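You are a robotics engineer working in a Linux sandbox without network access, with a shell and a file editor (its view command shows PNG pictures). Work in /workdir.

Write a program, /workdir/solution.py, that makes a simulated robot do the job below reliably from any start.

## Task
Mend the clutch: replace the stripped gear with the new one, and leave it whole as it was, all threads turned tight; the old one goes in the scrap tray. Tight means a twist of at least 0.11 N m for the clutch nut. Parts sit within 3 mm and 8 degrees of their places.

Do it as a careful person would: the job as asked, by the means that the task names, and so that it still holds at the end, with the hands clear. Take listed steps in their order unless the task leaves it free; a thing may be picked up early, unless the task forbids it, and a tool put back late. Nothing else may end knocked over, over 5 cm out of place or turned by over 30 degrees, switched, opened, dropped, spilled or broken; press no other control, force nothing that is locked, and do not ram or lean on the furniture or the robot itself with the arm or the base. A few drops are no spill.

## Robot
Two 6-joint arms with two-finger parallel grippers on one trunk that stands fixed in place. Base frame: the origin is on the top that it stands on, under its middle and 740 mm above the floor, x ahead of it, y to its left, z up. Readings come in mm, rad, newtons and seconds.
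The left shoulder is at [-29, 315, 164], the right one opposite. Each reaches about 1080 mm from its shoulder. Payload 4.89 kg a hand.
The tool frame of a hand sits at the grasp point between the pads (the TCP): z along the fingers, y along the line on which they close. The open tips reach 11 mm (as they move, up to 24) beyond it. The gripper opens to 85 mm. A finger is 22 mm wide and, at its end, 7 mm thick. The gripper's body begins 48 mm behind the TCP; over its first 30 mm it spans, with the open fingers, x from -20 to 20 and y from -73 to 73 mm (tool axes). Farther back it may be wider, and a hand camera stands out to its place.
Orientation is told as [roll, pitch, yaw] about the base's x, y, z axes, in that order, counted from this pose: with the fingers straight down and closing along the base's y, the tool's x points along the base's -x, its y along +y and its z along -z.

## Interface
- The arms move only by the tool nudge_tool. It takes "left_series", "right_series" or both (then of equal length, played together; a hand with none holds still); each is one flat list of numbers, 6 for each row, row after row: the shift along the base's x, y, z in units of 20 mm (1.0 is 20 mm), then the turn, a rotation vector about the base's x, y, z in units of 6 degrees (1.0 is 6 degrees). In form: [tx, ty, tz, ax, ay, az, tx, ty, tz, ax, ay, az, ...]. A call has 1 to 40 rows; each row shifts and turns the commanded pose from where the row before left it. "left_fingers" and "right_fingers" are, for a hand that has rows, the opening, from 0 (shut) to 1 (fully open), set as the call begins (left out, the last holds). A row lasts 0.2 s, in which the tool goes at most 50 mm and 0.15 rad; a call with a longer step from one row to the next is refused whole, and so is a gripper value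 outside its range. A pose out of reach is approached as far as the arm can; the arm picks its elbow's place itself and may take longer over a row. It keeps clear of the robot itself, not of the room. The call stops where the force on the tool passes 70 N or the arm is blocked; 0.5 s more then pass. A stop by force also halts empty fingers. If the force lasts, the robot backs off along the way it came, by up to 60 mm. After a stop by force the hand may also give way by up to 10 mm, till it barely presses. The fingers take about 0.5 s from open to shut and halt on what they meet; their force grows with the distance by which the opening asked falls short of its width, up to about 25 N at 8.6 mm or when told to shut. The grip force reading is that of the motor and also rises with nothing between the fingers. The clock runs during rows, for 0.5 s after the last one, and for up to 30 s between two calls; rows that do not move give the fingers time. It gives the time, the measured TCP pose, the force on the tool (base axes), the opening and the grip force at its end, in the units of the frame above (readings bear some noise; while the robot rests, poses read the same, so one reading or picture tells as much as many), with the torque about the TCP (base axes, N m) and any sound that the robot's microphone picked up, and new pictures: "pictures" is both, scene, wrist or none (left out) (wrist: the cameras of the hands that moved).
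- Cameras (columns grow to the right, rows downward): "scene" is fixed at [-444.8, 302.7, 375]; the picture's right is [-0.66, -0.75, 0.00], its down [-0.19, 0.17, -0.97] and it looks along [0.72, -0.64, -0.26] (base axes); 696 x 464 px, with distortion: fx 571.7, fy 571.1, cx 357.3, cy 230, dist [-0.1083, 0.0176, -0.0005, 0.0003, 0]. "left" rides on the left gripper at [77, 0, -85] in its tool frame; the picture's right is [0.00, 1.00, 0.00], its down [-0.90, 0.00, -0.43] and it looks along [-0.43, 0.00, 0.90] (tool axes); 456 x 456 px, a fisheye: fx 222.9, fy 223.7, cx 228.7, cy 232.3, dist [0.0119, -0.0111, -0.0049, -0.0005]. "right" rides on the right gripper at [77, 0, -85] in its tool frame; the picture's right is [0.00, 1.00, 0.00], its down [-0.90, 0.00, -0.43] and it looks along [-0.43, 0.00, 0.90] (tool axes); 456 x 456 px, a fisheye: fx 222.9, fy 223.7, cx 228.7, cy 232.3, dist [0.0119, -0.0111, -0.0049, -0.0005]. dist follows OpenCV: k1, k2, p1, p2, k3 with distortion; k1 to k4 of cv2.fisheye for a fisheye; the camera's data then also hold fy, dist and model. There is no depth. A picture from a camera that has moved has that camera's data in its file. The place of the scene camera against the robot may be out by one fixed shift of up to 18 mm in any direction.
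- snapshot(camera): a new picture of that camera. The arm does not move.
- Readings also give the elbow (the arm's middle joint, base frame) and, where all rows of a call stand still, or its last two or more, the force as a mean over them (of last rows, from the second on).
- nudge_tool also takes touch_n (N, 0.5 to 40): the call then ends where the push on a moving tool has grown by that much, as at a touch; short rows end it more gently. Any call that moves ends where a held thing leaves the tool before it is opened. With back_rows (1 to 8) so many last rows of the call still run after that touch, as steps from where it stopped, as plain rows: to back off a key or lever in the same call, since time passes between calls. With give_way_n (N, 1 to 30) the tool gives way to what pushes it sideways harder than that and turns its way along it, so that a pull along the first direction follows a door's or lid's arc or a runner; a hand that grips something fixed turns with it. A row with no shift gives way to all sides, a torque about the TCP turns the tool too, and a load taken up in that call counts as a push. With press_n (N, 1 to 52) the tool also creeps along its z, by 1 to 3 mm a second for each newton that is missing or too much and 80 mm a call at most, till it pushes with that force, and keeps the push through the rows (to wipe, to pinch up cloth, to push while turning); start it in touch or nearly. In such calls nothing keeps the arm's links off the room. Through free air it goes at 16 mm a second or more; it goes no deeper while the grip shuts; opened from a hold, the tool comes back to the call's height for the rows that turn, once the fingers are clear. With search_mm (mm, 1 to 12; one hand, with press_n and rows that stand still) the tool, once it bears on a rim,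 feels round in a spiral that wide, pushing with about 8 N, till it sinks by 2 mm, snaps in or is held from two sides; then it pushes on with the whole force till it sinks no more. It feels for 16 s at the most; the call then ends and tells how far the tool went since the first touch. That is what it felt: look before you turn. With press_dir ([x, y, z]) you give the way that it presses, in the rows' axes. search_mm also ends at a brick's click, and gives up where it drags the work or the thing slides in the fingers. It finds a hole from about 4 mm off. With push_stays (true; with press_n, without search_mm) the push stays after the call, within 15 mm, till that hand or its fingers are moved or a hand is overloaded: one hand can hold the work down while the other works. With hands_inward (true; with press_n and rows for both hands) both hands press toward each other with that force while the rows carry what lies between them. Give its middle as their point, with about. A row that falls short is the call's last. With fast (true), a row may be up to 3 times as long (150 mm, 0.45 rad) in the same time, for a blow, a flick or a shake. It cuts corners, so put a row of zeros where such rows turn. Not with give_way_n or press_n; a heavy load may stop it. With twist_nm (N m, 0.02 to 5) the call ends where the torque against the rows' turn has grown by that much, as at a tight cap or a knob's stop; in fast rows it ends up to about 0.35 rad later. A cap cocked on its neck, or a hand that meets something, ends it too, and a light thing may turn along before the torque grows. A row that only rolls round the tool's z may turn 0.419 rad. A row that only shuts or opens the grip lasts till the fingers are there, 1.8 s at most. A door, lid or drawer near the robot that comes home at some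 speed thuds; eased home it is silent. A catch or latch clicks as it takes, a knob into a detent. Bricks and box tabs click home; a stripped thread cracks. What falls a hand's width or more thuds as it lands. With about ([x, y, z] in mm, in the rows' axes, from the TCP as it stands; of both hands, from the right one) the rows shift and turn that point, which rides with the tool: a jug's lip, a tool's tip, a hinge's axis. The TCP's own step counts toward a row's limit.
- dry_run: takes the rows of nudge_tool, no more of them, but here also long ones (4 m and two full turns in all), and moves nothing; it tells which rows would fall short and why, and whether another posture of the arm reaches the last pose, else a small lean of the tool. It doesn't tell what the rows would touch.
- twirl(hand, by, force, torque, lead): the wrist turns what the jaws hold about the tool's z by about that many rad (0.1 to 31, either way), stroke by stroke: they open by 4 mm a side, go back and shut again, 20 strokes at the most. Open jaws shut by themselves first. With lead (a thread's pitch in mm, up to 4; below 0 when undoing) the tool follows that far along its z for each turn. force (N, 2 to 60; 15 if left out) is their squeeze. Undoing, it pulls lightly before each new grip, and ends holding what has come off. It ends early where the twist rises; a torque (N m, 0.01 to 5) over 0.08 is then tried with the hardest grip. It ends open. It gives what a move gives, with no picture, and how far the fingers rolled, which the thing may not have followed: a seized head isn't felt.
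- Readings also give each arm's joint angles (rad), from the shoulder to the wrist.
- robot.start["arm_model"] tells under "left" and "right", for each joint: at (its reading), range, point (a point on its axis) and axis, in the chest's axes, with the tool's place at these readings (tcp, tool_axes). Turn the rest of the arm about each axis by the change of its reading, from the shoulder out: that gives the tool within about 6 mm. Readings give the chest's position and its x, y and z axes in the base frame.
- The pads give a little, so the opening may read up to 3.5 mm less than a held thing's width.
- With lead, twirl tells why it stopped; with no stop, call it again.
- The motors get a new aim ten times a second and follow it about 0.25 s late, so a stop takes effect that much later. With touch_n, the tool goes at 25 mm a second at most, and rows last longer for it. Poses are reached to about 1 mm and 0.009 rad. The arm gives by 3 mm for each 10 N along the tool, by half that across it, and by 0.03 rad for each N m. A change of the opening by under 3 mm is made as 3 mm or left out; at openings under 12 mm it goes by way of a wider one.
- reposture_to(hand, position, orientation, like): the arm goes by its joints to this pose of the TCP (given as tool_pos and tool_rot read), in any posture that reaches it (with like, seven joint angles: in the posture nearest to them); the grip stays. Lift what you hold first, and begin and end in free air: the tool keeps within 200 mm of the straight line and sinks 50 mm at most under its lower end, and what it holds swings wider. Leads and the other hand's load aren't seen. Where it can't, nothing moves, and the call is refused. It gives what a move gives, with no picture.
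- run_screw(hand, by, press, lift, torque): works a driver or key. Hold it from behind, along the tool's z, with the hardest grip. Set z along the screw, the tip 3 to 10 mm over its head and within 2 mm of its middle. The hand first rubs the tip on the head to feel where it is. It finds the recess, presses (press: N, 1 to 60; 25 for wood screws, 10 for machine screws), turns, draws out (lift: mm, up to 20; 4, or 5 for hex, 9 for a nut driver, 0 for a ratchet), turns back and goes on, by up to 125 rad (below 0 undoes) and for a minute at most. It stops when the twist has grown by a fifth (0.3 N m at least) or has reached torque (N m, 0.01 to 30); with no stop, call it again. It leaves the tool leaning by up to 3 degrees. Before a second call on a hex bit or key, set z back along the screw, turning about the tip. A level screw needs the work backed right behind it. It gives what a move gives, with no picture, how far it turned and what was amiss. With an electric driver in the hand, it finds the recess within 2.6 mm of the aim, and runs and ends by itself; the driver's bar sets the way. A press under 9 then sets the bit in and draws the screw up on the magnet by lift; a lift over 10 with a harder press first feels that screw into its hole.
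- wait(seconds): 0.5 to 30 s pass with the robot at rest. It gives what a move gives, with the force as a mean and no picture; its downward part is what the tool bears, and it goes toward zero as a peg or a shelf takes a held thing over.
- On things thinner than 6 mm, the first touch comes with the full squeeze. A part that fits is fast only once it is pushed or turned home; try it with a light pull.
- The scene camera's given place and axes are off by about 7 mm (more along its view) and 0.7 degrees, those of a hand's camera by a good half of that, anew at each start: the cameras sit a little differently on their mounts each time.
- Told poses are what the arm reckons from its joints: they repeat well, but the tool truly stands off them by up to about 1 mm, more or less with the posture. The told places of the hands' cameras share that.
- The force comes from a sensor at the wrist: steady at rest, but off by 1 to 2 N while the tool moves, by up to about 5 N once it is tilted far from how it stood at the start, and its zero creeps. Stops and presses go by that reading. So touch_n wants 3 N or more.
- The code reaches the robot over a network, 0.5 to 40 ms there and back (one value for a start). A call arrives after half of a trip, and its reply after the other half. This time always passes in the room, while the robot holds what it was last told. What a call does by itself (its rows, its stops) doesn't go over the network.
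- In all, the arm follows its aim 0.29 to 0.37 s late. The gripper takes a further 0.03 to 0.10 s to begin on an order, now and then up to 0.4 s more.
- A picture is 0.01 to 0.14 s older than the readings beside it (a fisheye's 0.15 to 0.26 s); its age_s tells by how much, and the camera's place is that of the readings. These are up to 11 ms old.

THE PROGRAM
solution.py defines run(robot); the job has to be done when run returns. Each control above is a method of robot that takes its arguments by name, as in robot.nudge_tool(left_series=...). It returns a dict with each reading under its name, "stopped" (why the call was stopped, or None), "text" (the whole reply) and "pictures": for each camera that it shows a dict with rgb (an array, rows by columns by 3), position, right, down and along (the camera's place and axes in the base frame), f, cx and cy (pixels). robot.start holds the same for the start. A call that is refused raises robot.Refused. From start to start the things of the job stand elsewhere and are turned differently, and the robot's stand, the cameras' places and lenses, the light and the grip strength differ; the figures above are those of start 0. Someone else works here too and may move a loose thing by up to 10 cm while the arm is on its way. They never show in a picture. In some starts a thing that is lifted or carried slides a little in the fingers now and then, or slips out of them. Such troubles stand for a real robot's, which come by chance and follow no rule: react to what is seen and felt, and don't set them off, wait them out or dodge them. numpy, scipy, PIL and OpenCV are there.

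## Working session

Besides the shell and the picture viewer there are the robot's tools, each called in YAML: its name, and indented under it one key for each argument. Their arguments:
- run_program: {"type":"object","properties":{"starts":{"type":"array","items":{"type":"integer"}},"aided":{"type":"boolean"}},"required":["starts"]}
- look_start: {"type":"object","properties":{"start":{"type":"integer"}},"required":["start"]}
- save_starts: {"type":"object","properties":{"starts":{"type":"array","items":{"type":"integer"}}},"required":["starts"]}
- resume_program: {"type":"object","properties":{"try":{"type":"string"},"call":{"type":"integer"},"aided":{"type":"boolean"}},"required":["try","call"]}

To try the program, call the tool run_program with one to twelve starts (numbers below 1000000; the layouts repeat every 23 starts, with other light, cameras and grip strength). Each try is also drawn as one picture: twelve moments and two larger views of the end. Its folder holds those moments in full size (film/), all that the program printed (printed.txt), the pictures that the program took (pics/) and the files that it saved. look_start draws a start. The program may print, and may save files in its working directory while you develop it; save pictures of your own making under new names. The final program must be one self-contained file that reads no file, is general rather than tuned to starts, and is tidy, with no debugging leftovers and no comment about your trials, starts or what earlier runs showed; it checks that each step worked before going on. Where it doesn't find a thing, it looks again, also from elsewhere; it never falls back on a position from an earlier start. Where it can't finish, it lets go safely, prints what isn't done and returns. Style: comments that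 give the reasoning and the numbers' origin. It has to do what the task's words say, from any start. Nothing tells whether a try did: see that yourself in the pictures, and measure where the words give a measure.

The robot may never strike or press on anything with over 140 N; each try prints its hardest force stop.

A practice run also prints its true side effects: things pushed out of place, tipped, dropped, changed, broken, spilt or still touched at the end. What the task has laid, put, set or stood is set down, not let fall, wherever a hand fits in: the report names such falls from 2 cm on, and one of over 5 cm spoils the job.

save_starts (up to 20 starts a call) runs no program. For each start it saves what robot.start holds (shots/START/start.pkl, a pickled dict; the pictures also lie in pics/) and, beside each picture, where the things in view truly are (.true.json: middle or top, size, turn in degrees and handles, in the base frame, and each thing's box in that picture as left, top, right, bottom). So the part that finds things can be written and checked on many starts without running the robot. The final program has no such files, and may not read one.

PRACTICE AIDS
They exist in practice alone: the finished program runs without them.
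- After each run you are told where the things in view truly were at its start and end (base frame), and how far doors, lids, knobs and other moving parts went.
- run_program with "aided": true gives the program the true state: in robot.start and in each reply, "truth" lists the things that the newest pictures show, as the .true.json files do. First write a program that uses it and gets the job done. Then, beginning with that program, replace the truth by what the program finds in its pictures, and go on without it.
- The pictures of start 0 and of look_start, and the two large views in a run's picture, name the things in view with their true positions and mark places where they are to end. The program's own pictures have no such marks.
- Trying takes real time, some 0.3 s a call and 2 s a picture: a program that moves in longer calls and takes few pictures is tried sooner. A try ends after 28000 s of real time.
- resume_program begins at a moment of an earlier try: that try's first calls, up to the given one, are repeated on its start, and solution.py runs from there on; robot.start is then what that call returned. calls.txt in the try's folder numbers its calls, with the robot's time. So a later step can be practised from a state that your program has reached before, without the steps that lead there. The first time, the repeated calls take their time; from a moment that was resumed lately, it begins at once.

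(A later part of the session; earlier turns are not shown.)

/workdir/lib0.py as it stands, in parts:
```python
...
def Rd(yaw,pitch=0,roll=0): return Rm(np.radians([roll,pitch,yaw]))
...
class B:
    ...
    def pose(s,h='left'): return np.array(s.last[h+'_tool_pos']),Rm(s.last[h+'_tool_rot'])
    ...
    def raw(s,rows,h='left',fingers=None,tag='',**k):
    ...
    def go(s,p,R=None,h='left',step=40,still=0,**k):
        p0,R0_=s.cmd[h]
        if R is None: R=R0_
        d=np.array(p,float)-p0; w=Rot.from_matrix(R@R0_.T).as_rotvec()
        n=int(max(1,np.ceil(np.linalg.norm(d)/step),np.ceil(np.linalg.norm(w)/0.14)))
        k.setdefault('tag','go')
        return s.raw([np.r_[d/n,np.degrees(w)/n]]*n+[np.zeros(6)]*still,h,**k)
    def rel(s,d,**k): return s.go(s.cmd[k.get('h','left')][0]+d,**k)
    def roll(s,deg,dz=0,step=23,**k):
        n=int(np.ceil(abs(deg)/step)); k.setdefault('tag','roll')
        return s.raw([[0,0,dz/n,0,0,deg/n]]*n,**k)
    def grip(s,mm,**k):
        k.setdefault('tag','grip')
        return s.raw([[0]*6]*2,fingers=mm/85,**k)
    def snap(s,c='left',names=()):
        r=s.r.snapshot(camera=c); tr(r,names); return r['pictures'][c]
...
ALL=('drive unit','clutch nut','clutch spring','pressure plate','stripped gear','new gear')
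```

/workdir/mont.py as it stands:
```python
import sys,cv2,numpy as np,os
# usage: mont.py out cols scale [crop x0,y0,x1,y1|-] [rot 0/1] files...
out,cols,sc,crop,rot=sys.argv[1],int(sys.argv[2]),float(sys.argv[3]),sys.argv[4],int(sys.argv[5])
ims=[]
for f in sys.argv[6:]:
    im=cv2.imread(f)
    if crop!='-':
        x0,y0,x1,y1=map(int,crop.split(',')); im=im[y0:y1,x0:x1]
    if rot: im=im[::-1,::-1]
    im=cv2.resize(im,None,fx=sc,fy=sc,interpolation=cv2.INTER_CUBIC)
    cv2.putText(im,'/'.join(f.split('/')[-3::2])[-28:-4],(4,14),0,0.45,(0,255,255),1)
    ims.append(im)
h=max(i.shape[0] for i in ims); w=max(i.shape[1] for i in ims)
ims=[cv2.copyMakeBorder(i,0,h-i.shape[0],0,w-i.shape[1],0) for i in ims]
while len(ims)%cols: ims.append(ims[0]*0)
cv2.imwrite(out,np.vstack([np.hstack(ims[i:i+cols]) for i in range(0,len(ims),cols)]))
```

```bash
cd /workdir; cat $(ls -d runs/* | tail -1)/printed.txt | cut -c1-1200 | head -12
```

```text
go t 2.7 [200.2, -850.2, 330.3] [0.002, 0.0, -0.695] F [-0.1, 0.3, -0.4] T [-0.04, -0.01, 0.03] w 85.3 0.0 q7 -0.862 ["right joints allow a turn about the tool's z of: [3.84, -2.094]"]
go t 5.2 [-130.5, -779.9, 330.3] [0.0, 0.004, -1.742] F [-0.2, -0.3, 0.5] T [0.05, -0.02, 0.03] w 85.3 0.0 q7 -0.651 ["right joints allow a turn about the tool's z of: [3.665, -2.269]"]
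go t 7.1 [-243.6, -610.9, 370.5] [-0.002, 0.003, -2.169] F [0.5, -0.4, -0.3] T [0.07, 0.07, 0.03] w 85.3 0.1 q7 -0.792 ['right hand out of reach, approached as far as the arm can: row 6 (row 6: joint 1 at its end (1 is at the shoulder); short by 13.0 mm and 0.017 rad)', "right joints allow a turn about the tool's z of: [3.84, -2.269]"]
[-2.96, -0.374, 0.0, 1.81, 1.435, 1.574, -0.792]
go t 9.7 [199.7, -180.7, 249.9] [0.004, 0.004, -1.224] F [-0.1, 0.7, 0.3] T [-0.11, 0.02, 0.02] w 85.3 0.0 q7 -0.098 
0 unit [109.0, -221.0] .................
0 gear [155.0, -342.0] OOOOOOOOOOOOOOOOO
1 gear [161.0, -327.0] OOO....XOOOOOOOOX
2 gear [163.0, -313.0] OOX.....XOOX.OOO.
3 gear [150.0, -312.0] OOO.....OOOO.OOOO
4 gear [229.0, -344.0] .................
5 unit [79.0, -132.0] .................
```

```bash
cd /workdir; python3 - <<'E'
src=open('ex.py').read().split('\n')[0]
open('ex.py','w').write(src+'''
def park(b,q1,r,z):
    # arc around the right base
    base=np.array([60,-420.])
    p,R=b.cmd['right']; q0=b.last['right_joint angles'][0]
    d=p[:2]-base; r0=np.linalg.norm(d); a0=np.arctan2(d[1],d[0])
    a1=q1+np.arcsin(-0*127/r)+(a0-q0)*r0/r
    n=int(max(abs(a1-a0)/0.06,abs(r-r0)/30,1))+1
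    rows=[];last=p
    for i in range(1,n+1):
        f=i/n; a=a0+(a1-a0)*f; rr=r0+(r-r0)*f
        q=np.array([*(base+rr*np.array([np.cos(a),np.sin(a)])),p[2]+(z-p[2])*f])
        rows.append([*(q-last),0,0,np.degrees(a1-a0)/n]); last=q
    for i in range(0,n,40): b.raw(rows[i:i+40],h='right',tag='park')
    print(b.last['right_joint angles'],b.last['right_elbow'])
def run(robot):
    b=B(robot)
    park(b,-2.3,650,330)
    b.go([200,-180,250],Rd(-70),fingers=60/85)
    p0=b.pose()[0]
    for q in (-2.3,-2.8):
      park(b,q,650,330)
      why=set()
      for i,(u,g) in enumerate(L):
        for nm,xy,z in(('unit',u,80),('gear',g,35)):
            if nm=='unit' and i not in (8,): continue
            if nm=='gear' and i not in (0,1,3,5,7,8,10,13,14,22): continue
            s=''
            for yaw in range(-230,91,10):
                d=np.array([*xy,250])-p0
                rows=np.array([[0,0,0,0,0,yaw+70],[*d,0,0,0],[0,0,z-250,0,0,0]])/[20,20,20,6,6,6]
                r=robot.dry_run(left_series=[float(x) for x in rows.ravel()])
                t=r['text']
                ok='fall short' not in t
                c='.' if ok else ('O' if 'other arm' in t else 'X')
                if 'row 2' in t: c=c.lower()
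                s+=c
                if yaw==-140: tt=t
            print(i,nm,xy,s,tt[25:])
''')
E
cat lib0.py ex.py > solution.py
```

```text
(no output)
```

run_program:
  starts: [0]
  aided: true

```text
start 0: the program ran to its end; ended at 17 s after 730 calls; force stops 0; side effects: none; picture: runs/009_start0/film.png
truly, at the start (base frame, mm): drive unit middle [109.0, -219.0, 51.0], turned -76.0 degrees; new gear middle [155.0, -342.0, 17.0], turned -84.0 degrees; pressure plate middle [109.0, -221.0, 71.0], turned -76.0 degrees; clutch spring middle [109.0, -221.0, 85.0], turned -76.0 degrees; clutch nut middle [109.0, -221.0, 98.0], turned -76.0 degrees; stripped gear middle [109.0, -221.0, 62.0], turned -76.0 degrees; scrap tray top [200.0, -25.0, 4.0], turned -90.0 degrees; leaflet middle [382.0, -156.0, 133.0], turned -87.0 degrees; scrap tray middle [200.0, -25.0, 11.0], turned -90.0 degrees
truly, at the end (base frame, mm): drive unit middle [109.0, -219.0, 51.0], turned -76.0 degrees; new gear middle [155.0, -342.0, 17.0], turned -84.0 degrees; pressure plate middle [109.0, -221.0, 71.0], turned -76.0 degrees; clutch spring middle [109.0, -221.0, 85.0], turned -76.0 degrees; clutch nut middle [109.0, -221.0, 98.0], turned -76.0 degrees; stripped gear middle [109.0, -221.0, 62.0], turned -76.0 degrees; scrap tray top [200.0, -25.0, 4.0], turned -90.0 degrees; leaflet middle [382.0, -156.0, 133.0], turned -87.0 degrees; scrap tray middle [200.0, -25.0, 11.0], turned -90.0 degrees; gear stand middle [155.0, -342.0, 9.0], turned -84.0 degrees
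does with the tool turned by [0.192, 0.175, 0.0] rad about the base axes)
8 gear [30.0, -270.0] O..XXXXXXX...........XXXXXXX..OOO t: row 3 (row 3: the arm would meet the robot's body; short by 15.0 mm and 0.0 rad; no clear posture reaches the last pose from here; it does with the tool turned by [-0.192, -0.175, 0.0] rad about the base axes)
10 gear [34.0, -288.0] OOXOOOOOOOXX.......XXOOOOOOOXOOOO t: row 3 (row 3: the arm would meet the other arm; short by 99.0 mm and 0.0 rad; no clear posture reaches the last pose from here)
13 gear [232.0, -366.0] .......................OOOOOOOOOO 
14 gear [173.0, -331.0] OOOOO........XXXOOOOOOOOOOOOOOOOX 
22 gear [208.0, -378.0] OOOOOOO.......OOOOOOOOOOOOOOOOOOO 
park t 15.0 [-494.5, -759.5, 328.5] [0.0, -0.005, -2.23] F [-0.2, -0.2, -0.3] T [0.05, -0.04, 0.01] w 85.3 0.1 q7 -0.571 ["right joints allow a turn about the tool's z of: [3.491, -2.443]"]
[-2.801, 0.342, 0.0, 1.213, 1.56, 1.567, -0.571] [-72.0, -473.9, 564.0]
0 gear [155.0, -342.0] OOOOOOOOOOOOOOOOOOOOOOOOOOOOOOOOO t: row 3 (row 3: the arm would meet the other arm; short by 97.0 mm and 0.0 rad; no clear posture reaches the last pose from here; it does with the tool turned by [-0.262, 0.017, 0.0] rad about the base axes)
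1 gear [161.0, -327.0] OOOOX........XXXOOOOOOX.OOOOOOOOX 
3 gear [150.0, -312.0] OOOOXX.........XXOOOOOXX.OOOOOOOO 
5 gear [131.0, -280.0] XXXXXXX...........XXXXXXX..OOOOOO 
7 gear [98.0, -297.0] OOOOOOOOXXOOOOOOXXOOOOOOOOXOOOOOO t: row 3 (row 3: the arm would meet the robot's body; short by 59.0 mm and 0.0 rad; no clear posture reaches the last pose from here)
8 unit [5.0, -155.0] XXXXXXXXXXXXXXXXXXXXXXXXXXXXXXXXX t: row 3 (row 3: the arm would meet the robot's body; short by 52.0 mm and 0.0 rad; no clear posture reaches the last pose from here; it does with the tool turned by [0.192, 0.175, 0.0] rad about the base axes)
8 gear [30.0, -270.0] O..XXXXXXX...........XXXXXXX..OOO t: row 3 (row 3: the arm would meet the robot's body; short by 15.0 mm and 0.0 rad; no clear posture reaches the last pose from here; it does with the tool turned by [-0.192, -0.175, 0.0] rad about the base axes)
10 gear [34.0, -288.0] OOXOOOOOOOXX.......XXOOOOOOOXOOOO t: row 3 (row 3: the arm would meet the other arm; short by 94.0 mm and 0.0 rad; no clear posture reaches the last pose from here)
13 gear [232.0, -366.0] .........................OO...... 
14 gear [173.0, -331.0] OOOX.........XXXOOOOOX..OOOOOOOOX 
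22 gear [208.0, -378.0] XX.............XXXXX..OOOOOOO....
```

```bash
cd /workdir; cat $(ls -d runs/* | tail -1)/printed.txt | cut -c1-260 | head -14
```

```text
park t 6.5 [-264.1, -984.0, 328.6] [0.0, -0.003, -1.733] F [1.0, 0.2, 0.6] T [0.0, 0.14, 0.01] w 85.3 0.0 q7 -0.565 ["right joints allow a turn about the tool's z of: [3.491, -2.443]"]
[-2.3, 0.346, 0.0, 1.21, 1.557, 1.571, -0.565] [-31.1, -532.0, 564.2]
go t 9.0 [200.2, -180.5, 249.9] [0.003, 0.007, -1.226] F [0.3, 0.3, 0.6] T [-0.05, 0.07, 0.01] w 60.3 0.1 q7 -0.101 
park t 10.1 [-264.1, -983.3, 328.5] [-0.002, -0.002, -1.733] F [0.4, 0.1, 0.1] T [0.01, 0.04, 0.0] w 85.3 0.1 q7 -0.567 ["right joints allow a turn about the tool's z of: [3.491, -2.443]"]
[-2.3, 0.344, 0.0, 1.211, 1.559, 1.571, -0.567] [-29.9, -531.9, 564.1]
0 gear [155.0, -342.0] OOOOOOOOOOOOOOOOOOOOOOOOOOOOOOOOO t: row 3 (row 3: the arm would meet the other arm; short by 113.0 mm and 0.0 rad; no clear posture reaches the last pose from here; it does with the tool turned by [-0.262, 0.017, 0.0] rad about the base
1 gear [161.0, -327.0] OOOOOO..OOOOOOXXOOOOOOOOOOOOOOOOO t: row 3 (row 3: the arm would meet the other arm; short by 82.0 mm and 0.0 rad; another posture of the arm reaches the last pose)
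3 gear [150.0, -312.0] OOOOOO.........XXOOOOOOO.OOOOOOOO 
5 gear [131.0, -280.0] XXXXXXX...........XXXXXXX..OOOOOO 
7 gear [98.0, -297.0] OOOOOOOOXXOOOOOOOXOOOOOOOOXOOOOOO t: row 3 (row 3: the arm would meet the robot's body; short by 59.0 mm and 0.0 rad; no clear posture reaches the last pose from here)
8 unit [5.0, -155.0] XXXXXXXXXXXXXXXXXXXXXXXXXXXXXXXXX t: row 3 (row 3: the arm would meet the robot's body; short by 52.0 mm and 0.0 rad; no clear posture reaches the last pose from here; it does with the tool turned by [0.192, 0.175, 0.0] rad about the base 
8 gear [30.0, -270.0] O..XXXXXXX...........XXXXXXX..OOO t: row 3 (row 3: the arm would meet the robot's body; short by 15.0 mm and 0.0 rad; no clear posture reaches the last pose from here; it does with the tool turned by [-0.192, -0.175, 0.0] rad about the ba
10 gear [34.0, -288.0] OOXOOOOOOOXX.......XXOOOOOOOXOOOO t: row 3 (row 3: the arm would meet the other arm; short by 99.0 mm and 0.0 rad; no clear posture reaches the last pose from here)
13 gear [232.0, -366.0] .......................OOOOOOOOOO 
```

```bash
cd /workdir; cat >> lib0.py <<'E'
def park(b,q1,r,z):
    base=np.array([60,-420.])
    p,R=b.cmd['right']; q0=b.last['right_joint angles'][0]
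    d=p[:2]-base; r0=np.linalg.norm(d); a0=np.arctan2(d[1],d[0])
    a1=q1+(a0-q0)*r0/r
    n=int(max(abs(a1-a0)/0.06,abs(r-r0)/30,1))+1
    rows=[];last=p
    for i in range(1,n+1):
        f=i/n; a=a0+(a1-a0)*f; rr=r0+(r-r0)*f
        q=np.array([*(base+rr*np.array([np.cos(a),np.sin(a)])),p[2]+(z-p[2])*f])
        rows.append([*(q-last),0,0,np.degrees(a1-a0)/n]); last=q
    for i in range(0,n,40): b.raw(rows[i:i+40],h='right',tag='park')
def dry(b,p,R):
    p0,R0_=b.cmd['left']; w=Rot.from_matrix(R@R0_.T).as_rotvec()
    return b.r.dry_run(left_series=[float(x) for x in np.r_[(p-p0)/20,np.degrees(w)/6]])['text']
E
cat > ex.py <<'E'
def run(robot):
    t0=time.time()
    b=B(robot)
    park(b,-2.8,650,330)
    S=np.array([111.5,-221.,0])
    b.roll(-102-74)
    b.go(S+[0,0,170],Rd(-74),fingers=20/85)
    # centre the shaft mechanically
    for yaw in (-74,-164):
        b.go(S+[0,0,116],Rd(yaw),step=15); b.grip(0); b.raw([[0]*6]*3,tag='shaft'); b.grip(20); b.snap(names=ALL[:1])
    b.go(S+[0,0,170],fingers=60/85)
    G=np.array([155,-342,16.5])
    b.go([220,-290,170],Rd(-141))
    for tilt in (6,8,10,12,15):
        R=Rd(-141,-tilt); print(tilt,dry(b,G-R[:,2]*15.5,R))
    R=Rd(-141,-12); P=G-R[:,2]*15.5
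    b.go(P-R[:,2]*80,R); b.snap(); b.go(P+[0,0,20]); b.snap(); b.go(P,step=2,touch_n=3); b.snap(); b.grip(0); b.snap(names=['new gear','gear stand'])
    b.rel([0,0,10],step=3); b.snap(names=['new gear','gear stand']); b.go(P-R[:,2]*130); b.snap()
    R=Rd(-164,-12)
    b.go(S+[0,0,125]-R[:,2]*15.5,R); b.snap(names=['new gear'])
    print('real',time.time()-t0)
E
cat lib0.py ex.py > solution.py
```

```text
(no output)
```

resume_program:
  try: "runs/007_start0"
  call: 229
  aided: true

```text
start 0: the program ran to its end; ended at 348 s after 34 calls; force stops 0; side effects: slipper spur is still touched; picture: runs/010_start0/film.png
truly, at the start (base frame, mm): drive unit middle [109.0, -219.0, 51.0], turned -76.0 degrees; new gear middle [155.0, -342.0, 17.0], turned -84.0 degrees; pressure plate middle [109.0, -221.0, 71.0], turned -76.0 degrees; clutch spring middle [109.0, -221.0, 85.0], turned -76.0 degrees; clutch nut middle [109.0, -221.0, 98.0], turned -76.0 degrees; stripped gear middle [109.0, -221.0, 62.0], turned -76.0 degrees; scrap tray top [200.0, -25.0, 4.0], turned -90.0 degrees; leaflet middle [382.0, -156.0, 133.0], turned -87.0 degrees; scrap tray middle [200.0, -25.0, 11.0], turned -90.0 degrees
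truly, at the end (base frame, mm): drive unit middle [110.0, -219.0, 51.0], turned -74.0 degrees; new gear middle [111.0, -220.0, 124.0], turned -107.0 degrees; pressure plate middle [180.0, -130.0, 7.0], turned -75.0 degrees; clutch spring middle [230.0, -140.0, 7.0], turned -75.0 degrees; clutch nut middle [229.0, -200.0, 7.0], turned -65.0 degrees; stripped gear middle [205.0, -24.0, 8.0], turned -73.0 degrees; scrap tray top [203.0, -25.0, 4.0], turned -90.0 degrees; gear stand middle [155.0, -342.0, 9.0], turned -84.0 degrees; scrap tray middle [203.0, -25.0, 11.0], turned -90.0 degrees; leaflet middle [382.0, -156.0, 133.0], turned -87.0 degrees
.0 q7 -0.01 
grip t 324.0 [111.0, -220.7, 115.2] [-0.005, 0.0, -1.29] F [-0.01, 0.54, -0.06] T [-0.06, 0.02, 0.02] w 5.6 23.8 q7 -0.01 
shaft t 325.3 [111.0, -220.7, 115.2] [-0.005, 0.0, -1.29] F [-0.15, 0.78, -0.1] T [-0.07, -0.03, 0.03] w 5.6 23.9 q7 -0.01 
grip t 326.6 [111.0, -220.6, 115.1] [-0.005, 0.0, -1.29] F [-0.21, 0.31, -0.17] T [-0.05, -0.03, 0.02] w 20.0 0.1 q7 -0.01 
       [('drive unit', [110.0, -219.0, 51.0], -74.0, 0)]
go t 329.8 [111.1, -221.0, 115.2] [-0.005, -0.002, -2.857] F [0.4, 1.0, 0.0] T [-0.14, 0.06, 0.0] w 20.0 0.1 q7 -1.578 
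grip t 331.1 [111.1, -221.1, 115.3] [-0.005, -0.002, -2.857] F [0.64, 0.47, 0.22] T [-0.15, 0.07, 0.0] w 5.6 24.3 q7 -1.578 
shaft t 332.4 [111.1, -221.1, 115.3] [-0.005, -0.002, -2.857] F [0.74, 0.2, 0.28] T [-0.16, 0.05, 0.0] w 5.6 24.2 q7 -1.578 
grip t 333.7 [110.4, -220.5, 115.3] [-0.005, -0.002, -2.857] F [0.6, 0.73, 0.06] T [-0.11, 0.11, -0.01] w 20.0 0.2 q7 -1.576 
       [('drive unit', [110.0, -219.0, 51.0], -74.0, 0)]
go t 334.8 [110.7, -220.9, 169.6] [-0.004, -0.002, -2.857] F [0.2, 0.7, -0.7] T [-0.08, 0.04, 0.0] w 60.1 0.1 q7 -1.576 
go t 336.5 [219.4, -289.3, 169.3] [-0.007, 0.0, -2.461] F [-0.5, 0.4, 0.2] T [-0.06, -0.06, 0.0] w 60.1 0.0 q7 -1.297 
6 every row is in reach
8 every row is in reach
10 every row is in reach
12 every row is in reach
15 every row is in reach
go t 337.8 [169.5, -329.2, 109.3] [-0.005, -0.208, -2.459] F [0.9, 0.7, -0.1] T [-0.08, 0.13, -0.01] w 60.1 0.1 q7 -1.272 
go t 338.9 [156.7, -339.7, 51.4] [-0.005, -0.209, -2.461] F [0.5, 0.7, -0.3] T [-0.1, 0.08, 0.02] w 60.1 0.2 q7 -1.251 
go t 341.6 [156.9, -339.9, 31.6] [-0.005, -0.211, -2.461] F [1.6, 0.7, 0.3] T [-0.1, 0.22, -0.01] w 60.1 0.1 q7 -1.251 
grip t 343.0 [156.9, -339.9, 31.6] [-0.005, -0.211, -2.459] F [1.4, 1.0, 0.68] T [-0.14, 0.19, 0.01] w 48.4 25.0 q7 -1.251 
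       [('new gear', [154.0, -342.0, 17.0], -84.0, 1), ('gear stand', [155.0, -342.0, 9.0], -84.0, 0)]
go t 344.5 [156.5, -339.7, 41.1] [-0.005, -0.211, -2.459] F [0.4, 0.6, 0.1] T [-0.09, 0.06, -0.01] w 48.4 24.5 q7 -1.251 
       [('new gear', [154.0, -341.0, 26.0], -84.0, 1), ('gear stand', [155.0, -342.0, 9.0], -84.0, 0)]
go t 346.0 [178.1, -322.4, 158.8] [-0.003, -0.211, -2.461] F [0.7, 0.8, -1.1] T [-0.11, 0.12, -0.02] w 48.4 25.0 q7 -1.288 
go t 347.5 [114.0, -219.3, 139.5] [-0.005, -0.21, -2.859] F [0.9, 0.1, -0.3] T [-0.01, 0.14, -0.05] w 48.4 24.2 q7 -1.667 
       [('new gear', [111.0, -220.0, 124.0], -107.0, 1)]
real 12.346376419067383
```

```bash
cd /workdir; R=$(ls -d runs/* | tail -1); cat $R/printed.txt | cut -c1-250; tail -1 $R/calls.txt; P=$R/pics; python3 mont.py v/b.jpg 5 2 130,150,330,370 1 $(ls $P/*_left.png | tail -10);
```

```text
park t 318.0 [-494.6, -759.6, 330.3] [0.0, 0.005, -2.276] F [0.5, 0.5, -0.8] T [-0.05, 0.06, -0.01] w 85.3 0.1 q7 -0.524 ["right joints allow a turn about the tool's z of: [3.491, -2.443]"]
roll t 320.3 [108.8, -220.9, 169.9] [0.003, 0.004, -1.288] F [0.2, 0.7, 0.0] T [-0.09, 0.04, -0.01] w 85.3 0.1 q7 -0.002 
go t 321.2 [110.5, -221.1, 169.9] [-0.005, 0.0, -1.29] F [0.2, 0.8, 0.4] T [-0.09, 0.03, 0.0] w 20.4 0.0 q7 -0.009 
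go t 322.7 [110.9, -220.7, 115.4] [-0.005, 0.0, -1.29] F [0.1, 0.2, -0.2] T [-0.04, 0.02, 0.03] w 20.4 0.0 q7 -0.01 
grip t 324.0 [111.0, -220.7, 115.2] [-0.005, 0.0, -1.29] F [-0.01, 0.54, -0.06] T [-0.06, 0.02, 0.02] w 5.6 23.8 q7 -0.01 
shaft t 325.3 [111.0, -220.7, 115.2] [-0.005, 0.0, -1.29] F [-0.15, 0.78, -0.1] T [-0.07, -0.03, 0.03] w 5.6 23.9 q7 -0.01 
grip t 326.6 [111.0, -220.6, 115.1] [-0.005, 0.0, -1.29] F [-0.21, 0.31, -0.17] T [-0.05, -0.03, 0.02] w 20.0 0.1 q7 -0.01 
       [('drive unit', [110.0, -219.0, 51.0], -74.0, 0)]
go t 329.8 [111.1, -221.0, 115.2] [-0.005, -0.002, -2.857] F [0.4, 1.0, 0.0] T [-0.14, 0.06, 0.0] w 20.0 0.1 q7 -1.578 
grip t 331.1 [111.1, -221.1, 115.3] [-0.005, -0.002, -2.857] F [0.64, 0.47, 0.22] T [-0.15, 0.07, 0.0] w 5.6 24.3 q7 -1.578 
shaft t 332.4 [111.1, -221.1, 115.3] [-0.005, -0.002, -2.857] F [0.74, 0.2, 0.28] T [-0.16, 0.05, 0.0] w 5.6 24.2 q7 -1.578 
grip t 333.7 [110.4, -220.5, 115.3] [-0.005, -0.002, -2.857] F [0.6, 0.73, 0.06] T [-0.11, 0.11, -0.01] w 20.0 0.2 q7 -1.576 
       [('drive unit', [110.0, -219.0, 51.0], -74.0, 0)]
go t 334.8 [110.7, -220.9, 169.6] [-0.004, -0.002, -2.857] F [0.2, 0.7, -0.7] T [-0.08, 0.04, 0.0] w 60.1 0.1 q7 -1.576 
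go t 336.5 [219.4, -289.3, 169.3] [-0.007, 0.0, -2.461] F [-0.5, 0.4, 0.2] T [-0.06, -0.06, 0.0] w 60.1 0.0 q7 -1.297 
6 every row is in reach
8 every row is in reach
10 every row is in reach
12 every row is in reach
15 every row is in reach
go t 337.8 [169.5, -329.2, 109.3] [-0.005, -0.208, -2.459] F [0.9, 0.7, -0.1] T [-0.08, 0.13, -0.01] w 60.1 0.1 q7 -1.272 
go t 338.9 [156.7, -339.7, 51.4] [-0.005, -0.209, -2.461] F [0.5, 0.7, -0.3] T [-0.1, 0.08, 0.02] w 60.1 0.2 q7 -1.251 
go t 341.6 [156.9, -339.9, 31.6] [-0.005, -0.211, -2.461] F [1.6, 0.7, 0.3] T [-0.1, 0.22, -0.01] w 60.1 0.1 q7 -1.251 
grip t 343.0 [156.9, -339.9, 31.6] [-0.005, -0.211, -2.459] F [1.4, 1.0, 0.68] T [-0.14, 0.19, 0.01] w 48.4 25.0 q7 -1.251 
       [('new gear', [154.0, -342.0, 17.0], -84.0, 1), ('gear stand', [155.0, -342.0, 9.0], -84.0, 0)]
go t 344.5 [156.5, -339.7, 41.1] [-0.005, -0.211, -2.459] F [0.4, 0.6, 0.1] T [-0.09, 0.06, -0.01] w 48.4 24.5 q7 -1.251 
       [('new gear', [154.0, -341.0, 26.0], -84.0, 1), ('gear stand', [155.0, -342.0, 9.0], -84.0, 0)]
go t 346.0 [178.1, -322.4, 158.8] [-0.003, -0.211, -2.461] F [0.7, 0.8, -1.1] T [-0.11, 0.12, -0.02] w 48.4 25.0 q7 -1.288 
go t 347.5 [114.0, -219.3, 139.5] [-0.005, -0.21, -2.859] F [0.9, 0.1, -0.3] T [-0.01, 0.14, -0.05] w 48.4 24.2 q7 -1.667 
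       [('new gear', [111.0, -220.0, 124.0], -107.0, 1)]
real 12.346376419067383
263 347.5 s snapshot
```

View /workdir/v/b.jpg

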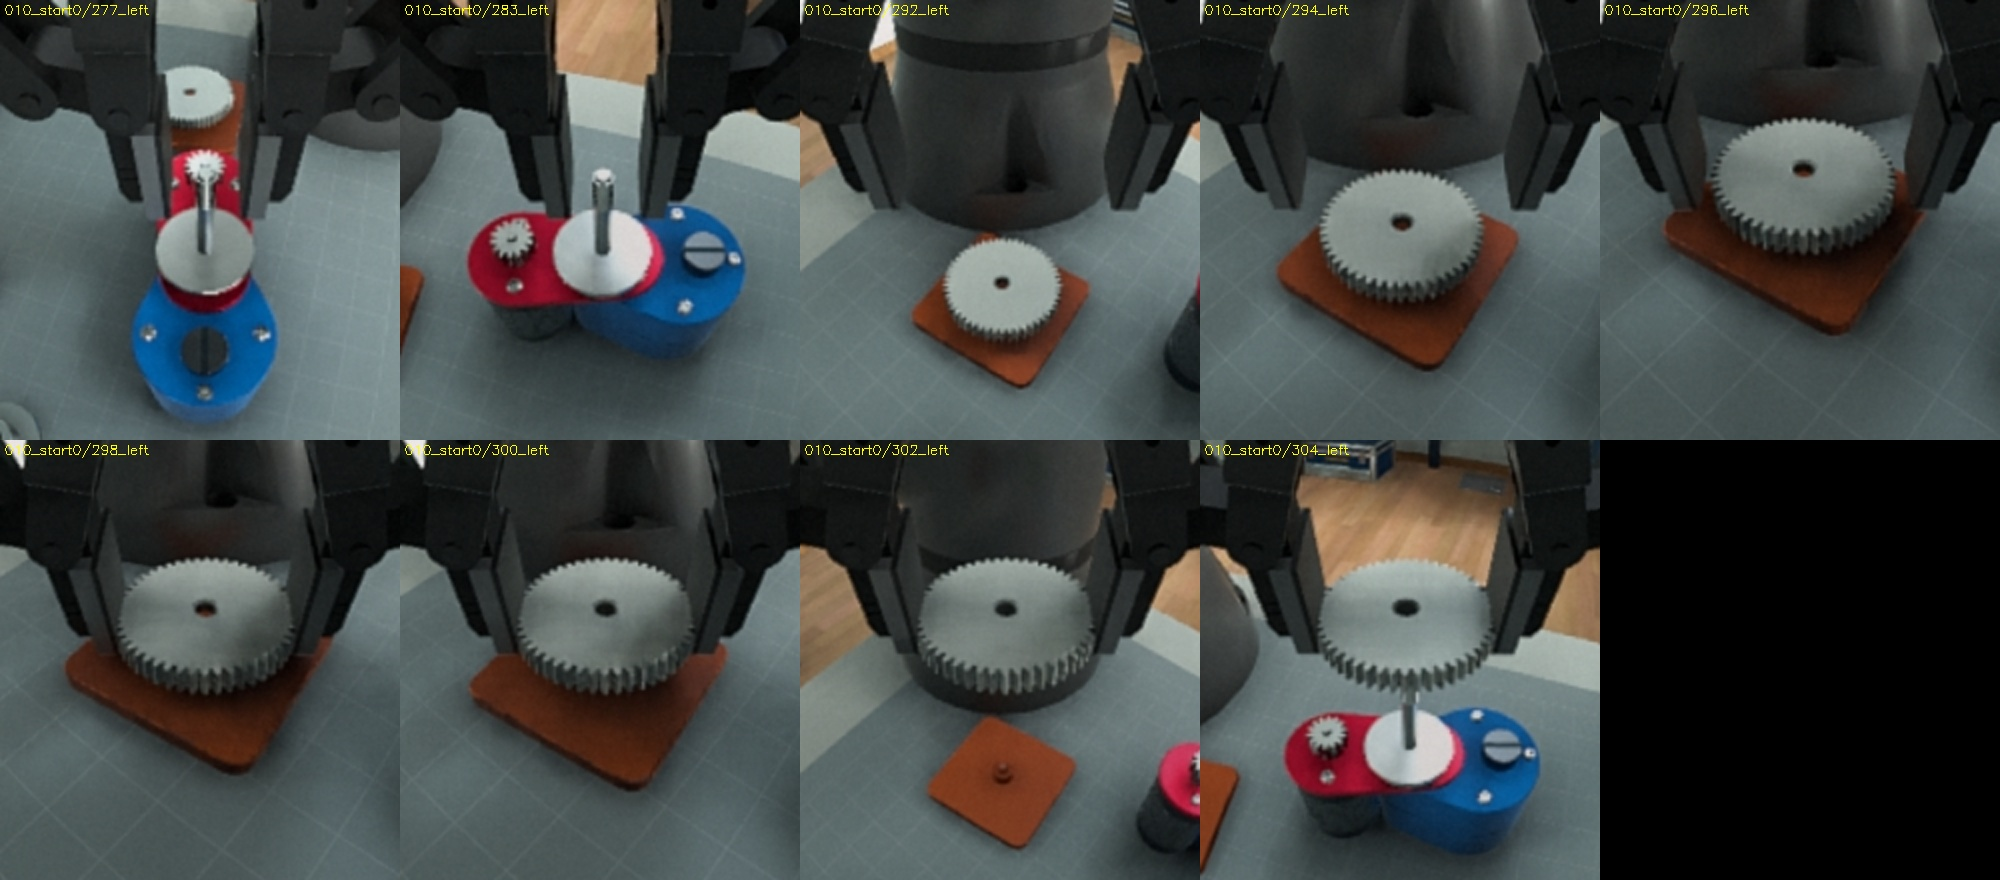

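```bash
cd /workdir; cat > ex.py <<'E'
def run(robot):
    t0=time.time()
    b=B(robot)
    R=Rd(-164,-12); S=np.array([111.3,-221.,0]); off=-R[:,2]*15.5
    def t(dx,dy):
        b.go(S+off+[dx,dy,108],R,tag=None); p=b.pose()[0]
        b.rel([0,0,-12],step=1,touch_n=3,tag=None,); q=b.pose()[0]; l=b.last
        print('try',dx,dy,'start',np.round(p-S-off,1),'end',np.round(q-S-off,1),'stop' if l['stopped'] else '',l['left_wrist_force'],[(t['centre'],t['tilt']) for t in l['truth'] if t['name'] in('drive unit','new gear')])
        b.rel([0,0,108-(q-S-off)[2]],step=3,tag=None)
    for dx,dy in [(0,0),(0.5,0),(-0.5,0),(1,0),(-1,0),(0,1),(0,-1),(1.5,0),(-1.5,0),(0,1.5),(0,-1.5),(2,0),(-2,0),(0,2),(0,-2),(3,0),(-3,0),(0,3),(0,-3),(0,0)]: t(dx,dy)
    b.snap()
    for yaw in (-74,-72,-70,-68):
        R=Rd(yaw,-12); off=-R[:,2]*15.5
        b.go(S+off+[0,0,110],R); b.rel([0,0,-35],step=3,touch_n=3); b.rel([0,0,-18],step=1,touch_n=3); print(b.pose()[0]-S-off); b.snap(names=ALL)
        b.rel([0,0,48],step=5)
    print('real',time.time()-t0)
E
cat lib0.py ex.py > solution.py
```

```text
(no output)
```

resume_program:
  try: "runs/010_start0"
  call: 263
  aided: true

```text
start 0: the program ran to its end; ended at 462 s after 81 calls; force stops 0; side effects: slipper spur is still touched; picture: runs/011_start0/film.png
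truly, at the start (base frame, mm): drive unit middle [109.0, -219.0, 51.0], turned -76.0 degrees; new gear middle [155.0, -342.0, 17.0], turned -84.0 degrees; pressure plate middle [109.0, -221.0, 71.0], turned -76.0 degrees; clutch spring middle [109.0, -221.0, 85.0], turned -76.0 degrees; clutch nut middle [109.0, -221.0, 98.0], turned -76.0 degrees; stripped gear middle [109.0, -221.0, 62.0], turned -76.0 degrees; scrap tray top [200.0, -25.0, 4.0], turned -90.0 degrees; leaflet middle [382.0, -156.0, 133.0], turned -87.0 degrees; scrap tray middle [200.0, -25.0, 11.0], turned -90.0 degrees
truly, at the end (base frame, mm): drive unit middle [110.0, -219.0, 51.0], turned -74.0 degrees; new gear middle [110.0, -218.0, 152.0], turned -12.0 degrees; pressure plate middle [180.0, -130.0, 7.0], turned -75.0 degrees; clutch spring middle [230.0, -140.0, 7.0], turned -75.0 degrees; clutch nut middle [229.0, -200.0, 7.0], turned -65.0 degrees; stripped gear middle [205.0, -24.0, 8.0], turned -73.0 degrees; scrap tray top [203.0, -25.0, 4.0], turned -90.0 degrees; gear stand middle [155.0, -342.0, 9.0], turned -84.0 degrees; scrap tray middle [203.0, -25.0, 11.0], turned -90.0 degrees; leaflet middle [382.0, -156.0, 133.0], turned -87.0 degrees
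[205.0, -24.0, 8.0], -73.0, 0)]
go t 448.4 [110.7, -217.6, 162.5] [0.002, -0.201, -1.251] F [0.7, 1.5, -0.7] T [-0.24, 0.07, -0.06] w 48.0 24.0 q7 0.031 
go t 449.3 [109.9, -218.2, 125.3] [-0.002, -0.215, -1.225] F [0.0, 0.9, 0.3] T [-0.11, -0.03, -0.02] w 48.0 24.2 q7 0.059 
go t 451.1 [110.3, -218.5, 114.9] [-0.002, -0.213, -1.225] F [0.5, 0.8, 1.0] T [-0.12, 0.05, -0.02] w 48.0 24.0 q7 0.059 ["stopped in row 6 (left hand): the force on the tool changed by as much as was asked; the commanded pose now lies on the row's line, as far along as the tool got"]
go t 452.3 [110.3, -218.4, 114.9] [-0.002, -0.213, -1.225] F [0.5, 1.0, 1.3] T [-0.14, 0.05, -0.04] w 48.0 24.0 q7 0.059 ["stopped in row 3 (left hand): the force on the tool changed by as much as was asked; the commanded pose now lies on the row's line, as far along as the tool got"]
[ 0.10220479 -0.42828277 99.73871219]
       [('drive unit', [110.0, -219.0, 51.0], -74.0, 0), ('new gear', [110.0, -219.0, 104.0], -14.0, 3), ('pressure plate', [180.0, -130.0, 7.0], -75.0, 0), ('clutch spring', [230.0, -140.0, 7.0], -75.0, 0), ('clutch nut', [229.0, -200.0, 7.0], -65.0, 0), ('stripped gear', [205.0, -24.0, 8.0], -73.0, 0)]
go t 455.0 [110.4, -217.8, 162.4] [-0.002, -0.213, -1.225] F [0.7, 0.8, -0.1] T [-0.12, 0.09, -0.04] w 48.0 23.9 q7 0.059 
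go t 455.9 [109.7, -217.7, 125.6] [-0.002, -0.213, -1.187] F [0.8, 1.3, 0.0] T [-0.17, 0.09, -0.03] w 48.0 23.9 q7 0.101 
go t 457.7 [109.5, -217.7, 114.7] [-0.002, -0.211, -1.187] F [0.3, 1.8, 1.6] T [-0.25, 0.02, -0.04] w 48.0 24.3 q7 0.101 ["stopped in row 6 (left hand): the force on the tool changed by as much as was asked; the commanded pose now lies on the row's line, as far along as the tool got"]
go t 458.9 [109.5, -217.6, 114.7] [-0.002, -0.211, -1.187] F [0.4, 1.7, 1.6] T [-0.23, 0.05, -0.03] w 48.0 24.2 q7 0.101 ["stopped in row 4 (left hand): the force on the tool changed by as much as was asked; the commanded pose now lies on the row's line, as far along as the tool got"]
[-0.5927811   0.41202838 99.53871219]
       [('drive unit', [110.0, -219.0, 51.0], -74.0, 0), ('new gear', [110.0, -218.0, 104.0], -12.0, 3), ('pressure plate', [180.0, -130.0, 7.0], -75.0, 0), ('clutch spring', [230.0, -140.0, 7.0], -75.0, 0), ('clutch nut', [229.0, -200.0, 7.0], -65.0, 0), ('stripped gear', [205.0, -24.0, 8.0], -73.0, 0)]
go t 461.6 [109.7, -217.5, 162.5] [-0.002, -0.211, -1.187] F [0.2, 1.7, -0.1] T [-0.24, 0.02, -0.04] w 48.0 24.4 q7 0.101 
real 44.59630632400513
```

```bash
cd /workdir; R=$(ls -d runs/* | tail -1); cat $R/printed.txt | cut -c1-200; tail -1 $R/calls.txt; P=$R/pics; python3 mont.py v/b.jpg 5 2.4 150,170,310,370 1 $(ls $P/*_left.png | tail -5);
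```

```text
try 0 0 start [  0.3  -0.4 108.1] end [  0.2  -0.7 102.9] stop [-0.1, 0.2, 0.4] [([111.0, -219.0, 51.0], 0), ([111.0, -222.0, 103.0], 1)]
try 0.5 0 start [  0.   -0.6 107.7] end [-0.4  0.  96.2]  [1.2, 0.0, 0.3] [([111.0, -219.0, 51.0], 0), ([111.0, -221.0, 96.0], 1)]
try -0.5 0 start [-9.000e-01  1.000e-01  1.075e+02] end [-0.6  0.5 95.6]  [1.2, -0.2, -0.3] [([110.0, -219.0, 51.0], 0), ([111.0, -221.0, 96.0], 1)]
try 1 0 start [  0.9   0.2 108.3] end [ 4.000e-01 -1.000e-01  1.032e+02] stop [0.2, -0.3, 0.2] [([110.0, -219.0, 51.0], 0), ([112.0, -221.0, 103.0], 1)]
try -1 0 start [ -0.8   0.2 108.4] end [-0.6  0.4 96.2]  [1.0, 0.8, 0.6] [([110.0, -219.0, 51.0], 0), ([111.0, -221.0, 96.0], 0)]
try 0 1 start [  0.2   1.1 107.7] end [  0.    0.7 103.1] stop [0.3, -0.8, 0.1] [([110.0, -219.0, 51.0], 0), ([111.0, -220.0, 103.0], 0)]
try 0 -1 start [ 1.000e-01 -2.000e-01  1.076e+02] end [  0.2  -0.4 102.7] stop [0.6, 0.6, 1.0] [([110.0, -219.0, 51.0], 0), ([112.0, -221.0, 103.0], 1)]
try 1.5 0 start [  1.6  -0.3 108.5] end [  1.9  -0.5 104.3] stop [1.0, 0.7, 0.4] [([110.0, -219.0, 51.0], 0), ([113.0, -221.0, 105.0], 1)]
try -1.5 0 start [ -2.1   0.7 108. ] end [ -1.5   0.5 103.5] stop [1.5, 0.2, 0.2] [([110.0, -219.0, 51.0], 0), ([110.0, -221.0, 103.0], 0)]
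try 0 1.5 start [ -0.2   1.8 108.3] end [ -0.3   1.3 103.7] stop [0.9, -0.5, 0.7] [([110.0, -219.0, 51.0], 0), ([111.0, -220.0, 104.0], 1)]
try 0 -1.5 start [ -0.4  -1.4 107.5] end [  0.   -1.6 104. ] stop [0.8, 0.4, 0.4] [([110.0, -219.0, 51.0], 0), ([111.0, -222.0, 104.0], 1)]
try 2 0 start [2.200e+00 1.000e-01 1.081e+02] end [  2.    0.3 104.7] stop [0.7, 0.6, 0.8] [([110.0, -219.0, 51.0], 0), ([113.0, -221.0, 105.0], 1)]
try -2 0 start [ -2.2   0.2 108. ] end [-1.100e+00 -1.000e-01  1.032e+02] stop [1.8, 0.2, 0.1] [([110.0, -219.0, 51.0], 0), ([110.0, -221.0, 103.0], 1)]
try 0 2 start [ -1.3   2.1 107.6] end [ -1.3   2.1 104.5] stop [0.7, -0.7, 0.6] [([110.0, -219.0, 51.0], 0), ([110.0, -219.0, 104.0], 0)]
try 0 -2 start [  0.4  -2.2 107.5] end [  0.4  -2.5 104.5] stop [1.1, 0.8, 0.7] [([110.0, -219.0, 51.0], 0), ([112.0, -223.0, 104.0], 1)]
try 3 0 start [  3.    0.3 108.2] end [  3.    0.2 104.5] stop [1.2, -0.1, 0.7] [([110.0, -219.0, 51.0], 0), ([115.0, -221.0, 105.0], 1)]
try -3 0 start [ -2.9   0.3 107.7] end [ -2.7   0.2 104.6] stop [0.8, 0.0, 0.1] [([110.0, -219.0, 51.0], 0), ([109.0, -221.0, 105.0], 1)]
try 0 3 start [ -0.2   3.4 108. ] end [-1.000e-01  3.400e+00  1.047e+02] stop [0.8, 0.1, 0.8] [([110.0, -219.0, 51.0], 0), ([111.0, -218.0, 105.0], 1)]
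try 0 -3 start [ -0.5  -3.4 108. ] end [ -0.3  -3.5 104.6] stop [0.2, 0.8, 0.8] [([110.0, -219.0, 51.0], 0), ([111.0, -225.0, 105.0], 0)]
try 0 0 start [-1.000e-01  2.000e-01  1.079e+02] end [-0.3  0.3 96.1]  [0.4, 0.5, 0.2] [([110.0, -219.0, 51.0], 0), ([111.0, -221.0, 96.0], 0)]
go t 436.1 [110.4, -217.4, 126.2] [-0.001, -0.213, -1.295] F [0.7, 1.4, 0.0] T [-0.19, 0.08, -0.05] w 48.0 23.6 q7 -0.016 
go t 437.9 [110.5, -217.5, 115.0] [-0.001, -0.213, -1.295] F [0.6, 0.9, 1.4] T [-0.15, 0.07, -0.03] w 48.0 24.2 q7 -0.017 ["stopped in row 6 (left hand): the force on the tool changed by as much as wa
go t 439.1 [110.5, -217.4, 115.0] [-0.001, -0.213, -1.297] F [0.8, 0.7, 1.2] T [-0.11, 0.1, -0.04] w 48.0 24.0 q7 -0.017 ["stopped in row 4 (left hand): the force on the tool changed by as much as was
[8.82775449e-02 5.02208060e-01 9.98387122e+01]
       [('drive unit', [110.0, -219.0, 51.0], -74.0, 0), ('new gear', [111.0, -218.0, 104.0], -18.0, 3), ('pressure plate', [180.0, -130.0, 7.0], -75.0, 0), ('clutch spring', [230.0, -140.0, 7.0], -75
go t 441.8 [110.9, -217.3, 162.6] [-0.001, -0.213, -1.295] F [1.1, 1.1, -0.6] T [-0.18, 0.13, -0.07] w 48.0 24.1 q7 -0.017 
go t 442.7 [110.8, -217.6, 125.2] [0.002, -0.201, -1.251] F [0.5, 1.4, 0.1] T [-0.19, 0.05, -0.03] w 48.0 23.7 q7 0.031 
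go t 444.4 [110.7, -217.9, 115.0] [0.002, -0.201, -1.251] F [0.3, 1.3, 1.6] T [-0.18, 0.02, -0.02] w 48.0 23.8 q7 0.031 ["stopped in row 6 (left hand): the force on the tool changed by as much as was 
go t 445.7 [110.7, -217.9, 115.0] [0.002, -0.201, -1.251] F [0.4, 1.4, 1.3] T [-0.19, 0.04, -0.02] w 48.0 24.0 q7 0.031 ["stopped in row 4 (left hand): the force on the tool changed by as much as was 
[3.95847810e-01 3.50955903e-02 9.98387122e+01]
       [('drive unit', [110.0, -219.0, 51.0], -74.0, 0), ('new gear', [111.0, -218.0, 104.0], -15.0, 2), ('pressure plate', [180.0, -130.0, 7.0], -75.0, 0), ('clutch spring', [230.0, -140.0, 7.0], -75
go t 448.4 [110.7, -217.6, 162.5] [0.002, -0.201, -1.251] F [0.7, 1.5, -0.7] T [-0.24, 0.07, -0.06] w 48.0 24.0 q7 0.031 
go t 449.3 [109.9, -218.2, 125.3] [-0.002, -0.215, -1.225] F [0.0, 0.9, 0.3] T [-0.11, -0.03, -0.02] w 48.0 24.2 q7 0.059 
go t 451.1 [110.3, -218.5, 114.9] [-0.002, -0.213, -1.225] F [0.5, 0.8, 1.0] T [-0.12, 0.05, -0.02] w 48.0 24.0 q7 0.059 ["stopped in row 6 (left hand): the force on the tool changed by as much as was
go t 452.3 [110.3, -218.4, 114.9] [-0.002, -0.213, -1.225] F [0.5, 1.0, 1.3] T [-0.14, 0.05, -0.04] w 48.0 24.0 q7 0.059 ["stopped in row 3 (left hand): the force on the tool changed by as much as was
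[ 0.10220479 -0.42828277 99.73871219]
       [('drive unit', [110.0, -219.0, 51.0], -74.0, 0), ('new gear', [110.0, -219.0, 104.0], -14.0, 3), ('pressure plate', [180.0, -130.0, 7.0], -75.0, 0), ('clutch spring', [230.0, -140.0, 7.0], -75
go t 455.0 [110.4, -217.8, 162.4] [-0.002, -0.213, -1.225] F [0.7, 0.8, -0.1] T [-0.12, 0.09, -0.04] w 48.0 23.9 q7 0.059 
go t 455.9 [109.7, -217.7, 125.6] [-0.002, -0.213, -1.187] F [0.8, 1.3, 0.0] T [-0.17, 0.09, -0.03] w 48.0 23.9 q7 0.101 
go t 457.7 [109.5, -217.7, 114.7] [-0.002, -0.211, -1.187] F [0.3, 1.8, 1.6] T [-0.25, 0.02, -0.04] w 48.0 24.3 q7 0.101 ["stopped in row 6 (left hand): the force on the tool changed by as much as was
go t 458.9 [109.5, -217.6, 114.7] [-0.002, -0.211, -1.187] F [0.4, 1.7, 1.6] T [-0.23, 0.05, -0.03] w 48.0 24.2 q7 0.101 ["stopped in row 4 (left hand): the force on the tool changed by as much as was
[-0.5927811   0.41202838 99.53871219]
       [('drive unit', [110.0, -219.0, 51.0], -74.0, 0), ('new gear', [110.0, -218.0, 104.0], -12.0, 3), ('pressure plate', [180.0, -130.0, 7.0], -75.0, 0), ('clutch spring', [230.0, -140.0, 7.0], -75
go t 461.6 [109.7, -217.5, 162.5] [-0.002, -0.211, -1.187] F [0.2, 1.7, -0.1] T [-0.24, 0.02, -0.04] w 48.0 24.4 q7 0.101 
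real 44.59630632400513
344 461.6 s nudge_tool
```

View /workdir/v/b.jpg

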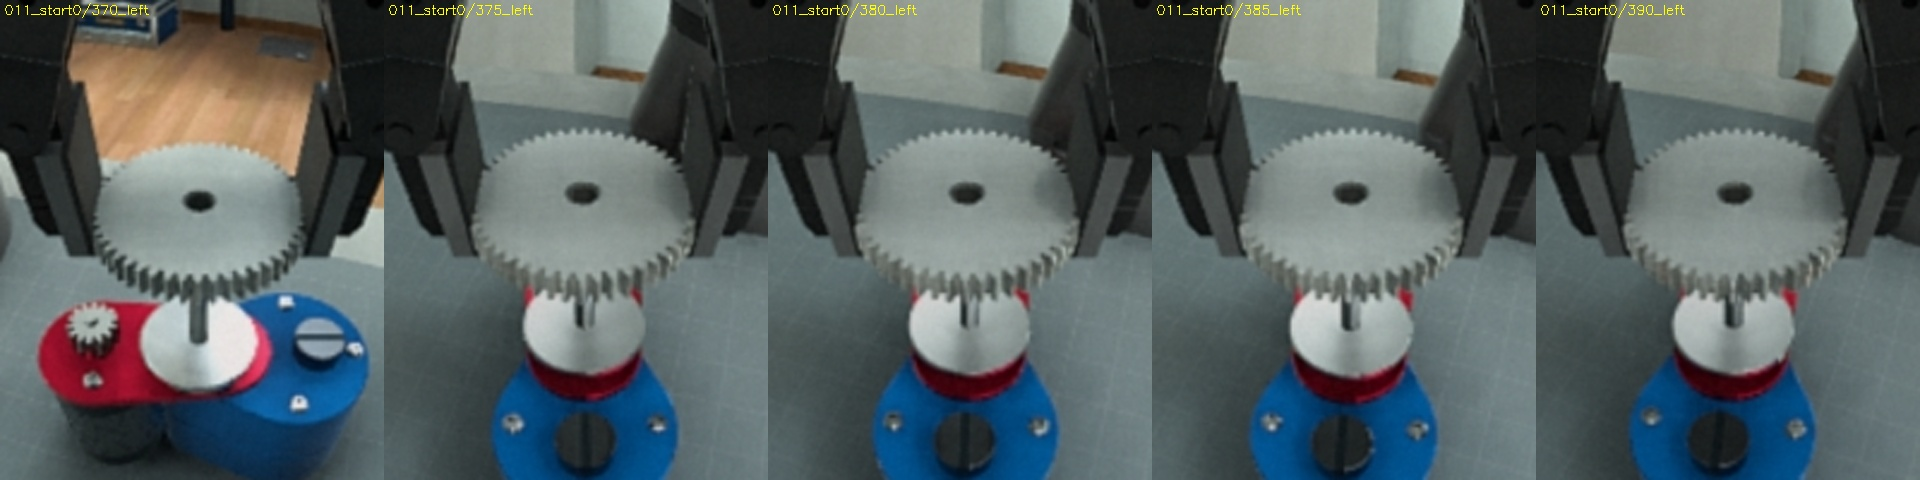

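```bash
cd /workdir; cat > ex.py <<'E'
def run(robot):
    t0=time.time()
    b=B(robot)
    S=np.array([111.3,-221.,0])
    def inhand():
        p,R=b.pose()
        for t in b.last['truth']:
            if t['name']=='new gear': print('      in hand',np.round(R.T@(np.array(t['centre'])-p),1),t['centre'],t['tilt'])
    inhand()
    R=Rd(-74,-12); off=-R[:,2]*15.5
    b.go(S+off+[0,0,110],R); inhand()
    b.go(S+off+[-0.5,0.3,107],R); inhand()
    b.rel([0,0,-8],step=1,touch_n=3); inhand()
    b.raw([[0]*6]*5,press_n=8,press_dir=[0,0,-1]); inhand()
    b.raw([[0]*6]*5,press_n=8,press_dir=[0,0,-1],search_mm=3); inhand()
    b.snap(names=ALL)
    print('real',time.time()-t0)
E
cat lib0.py ex.py > solution.py
```

```text
(no output)
```

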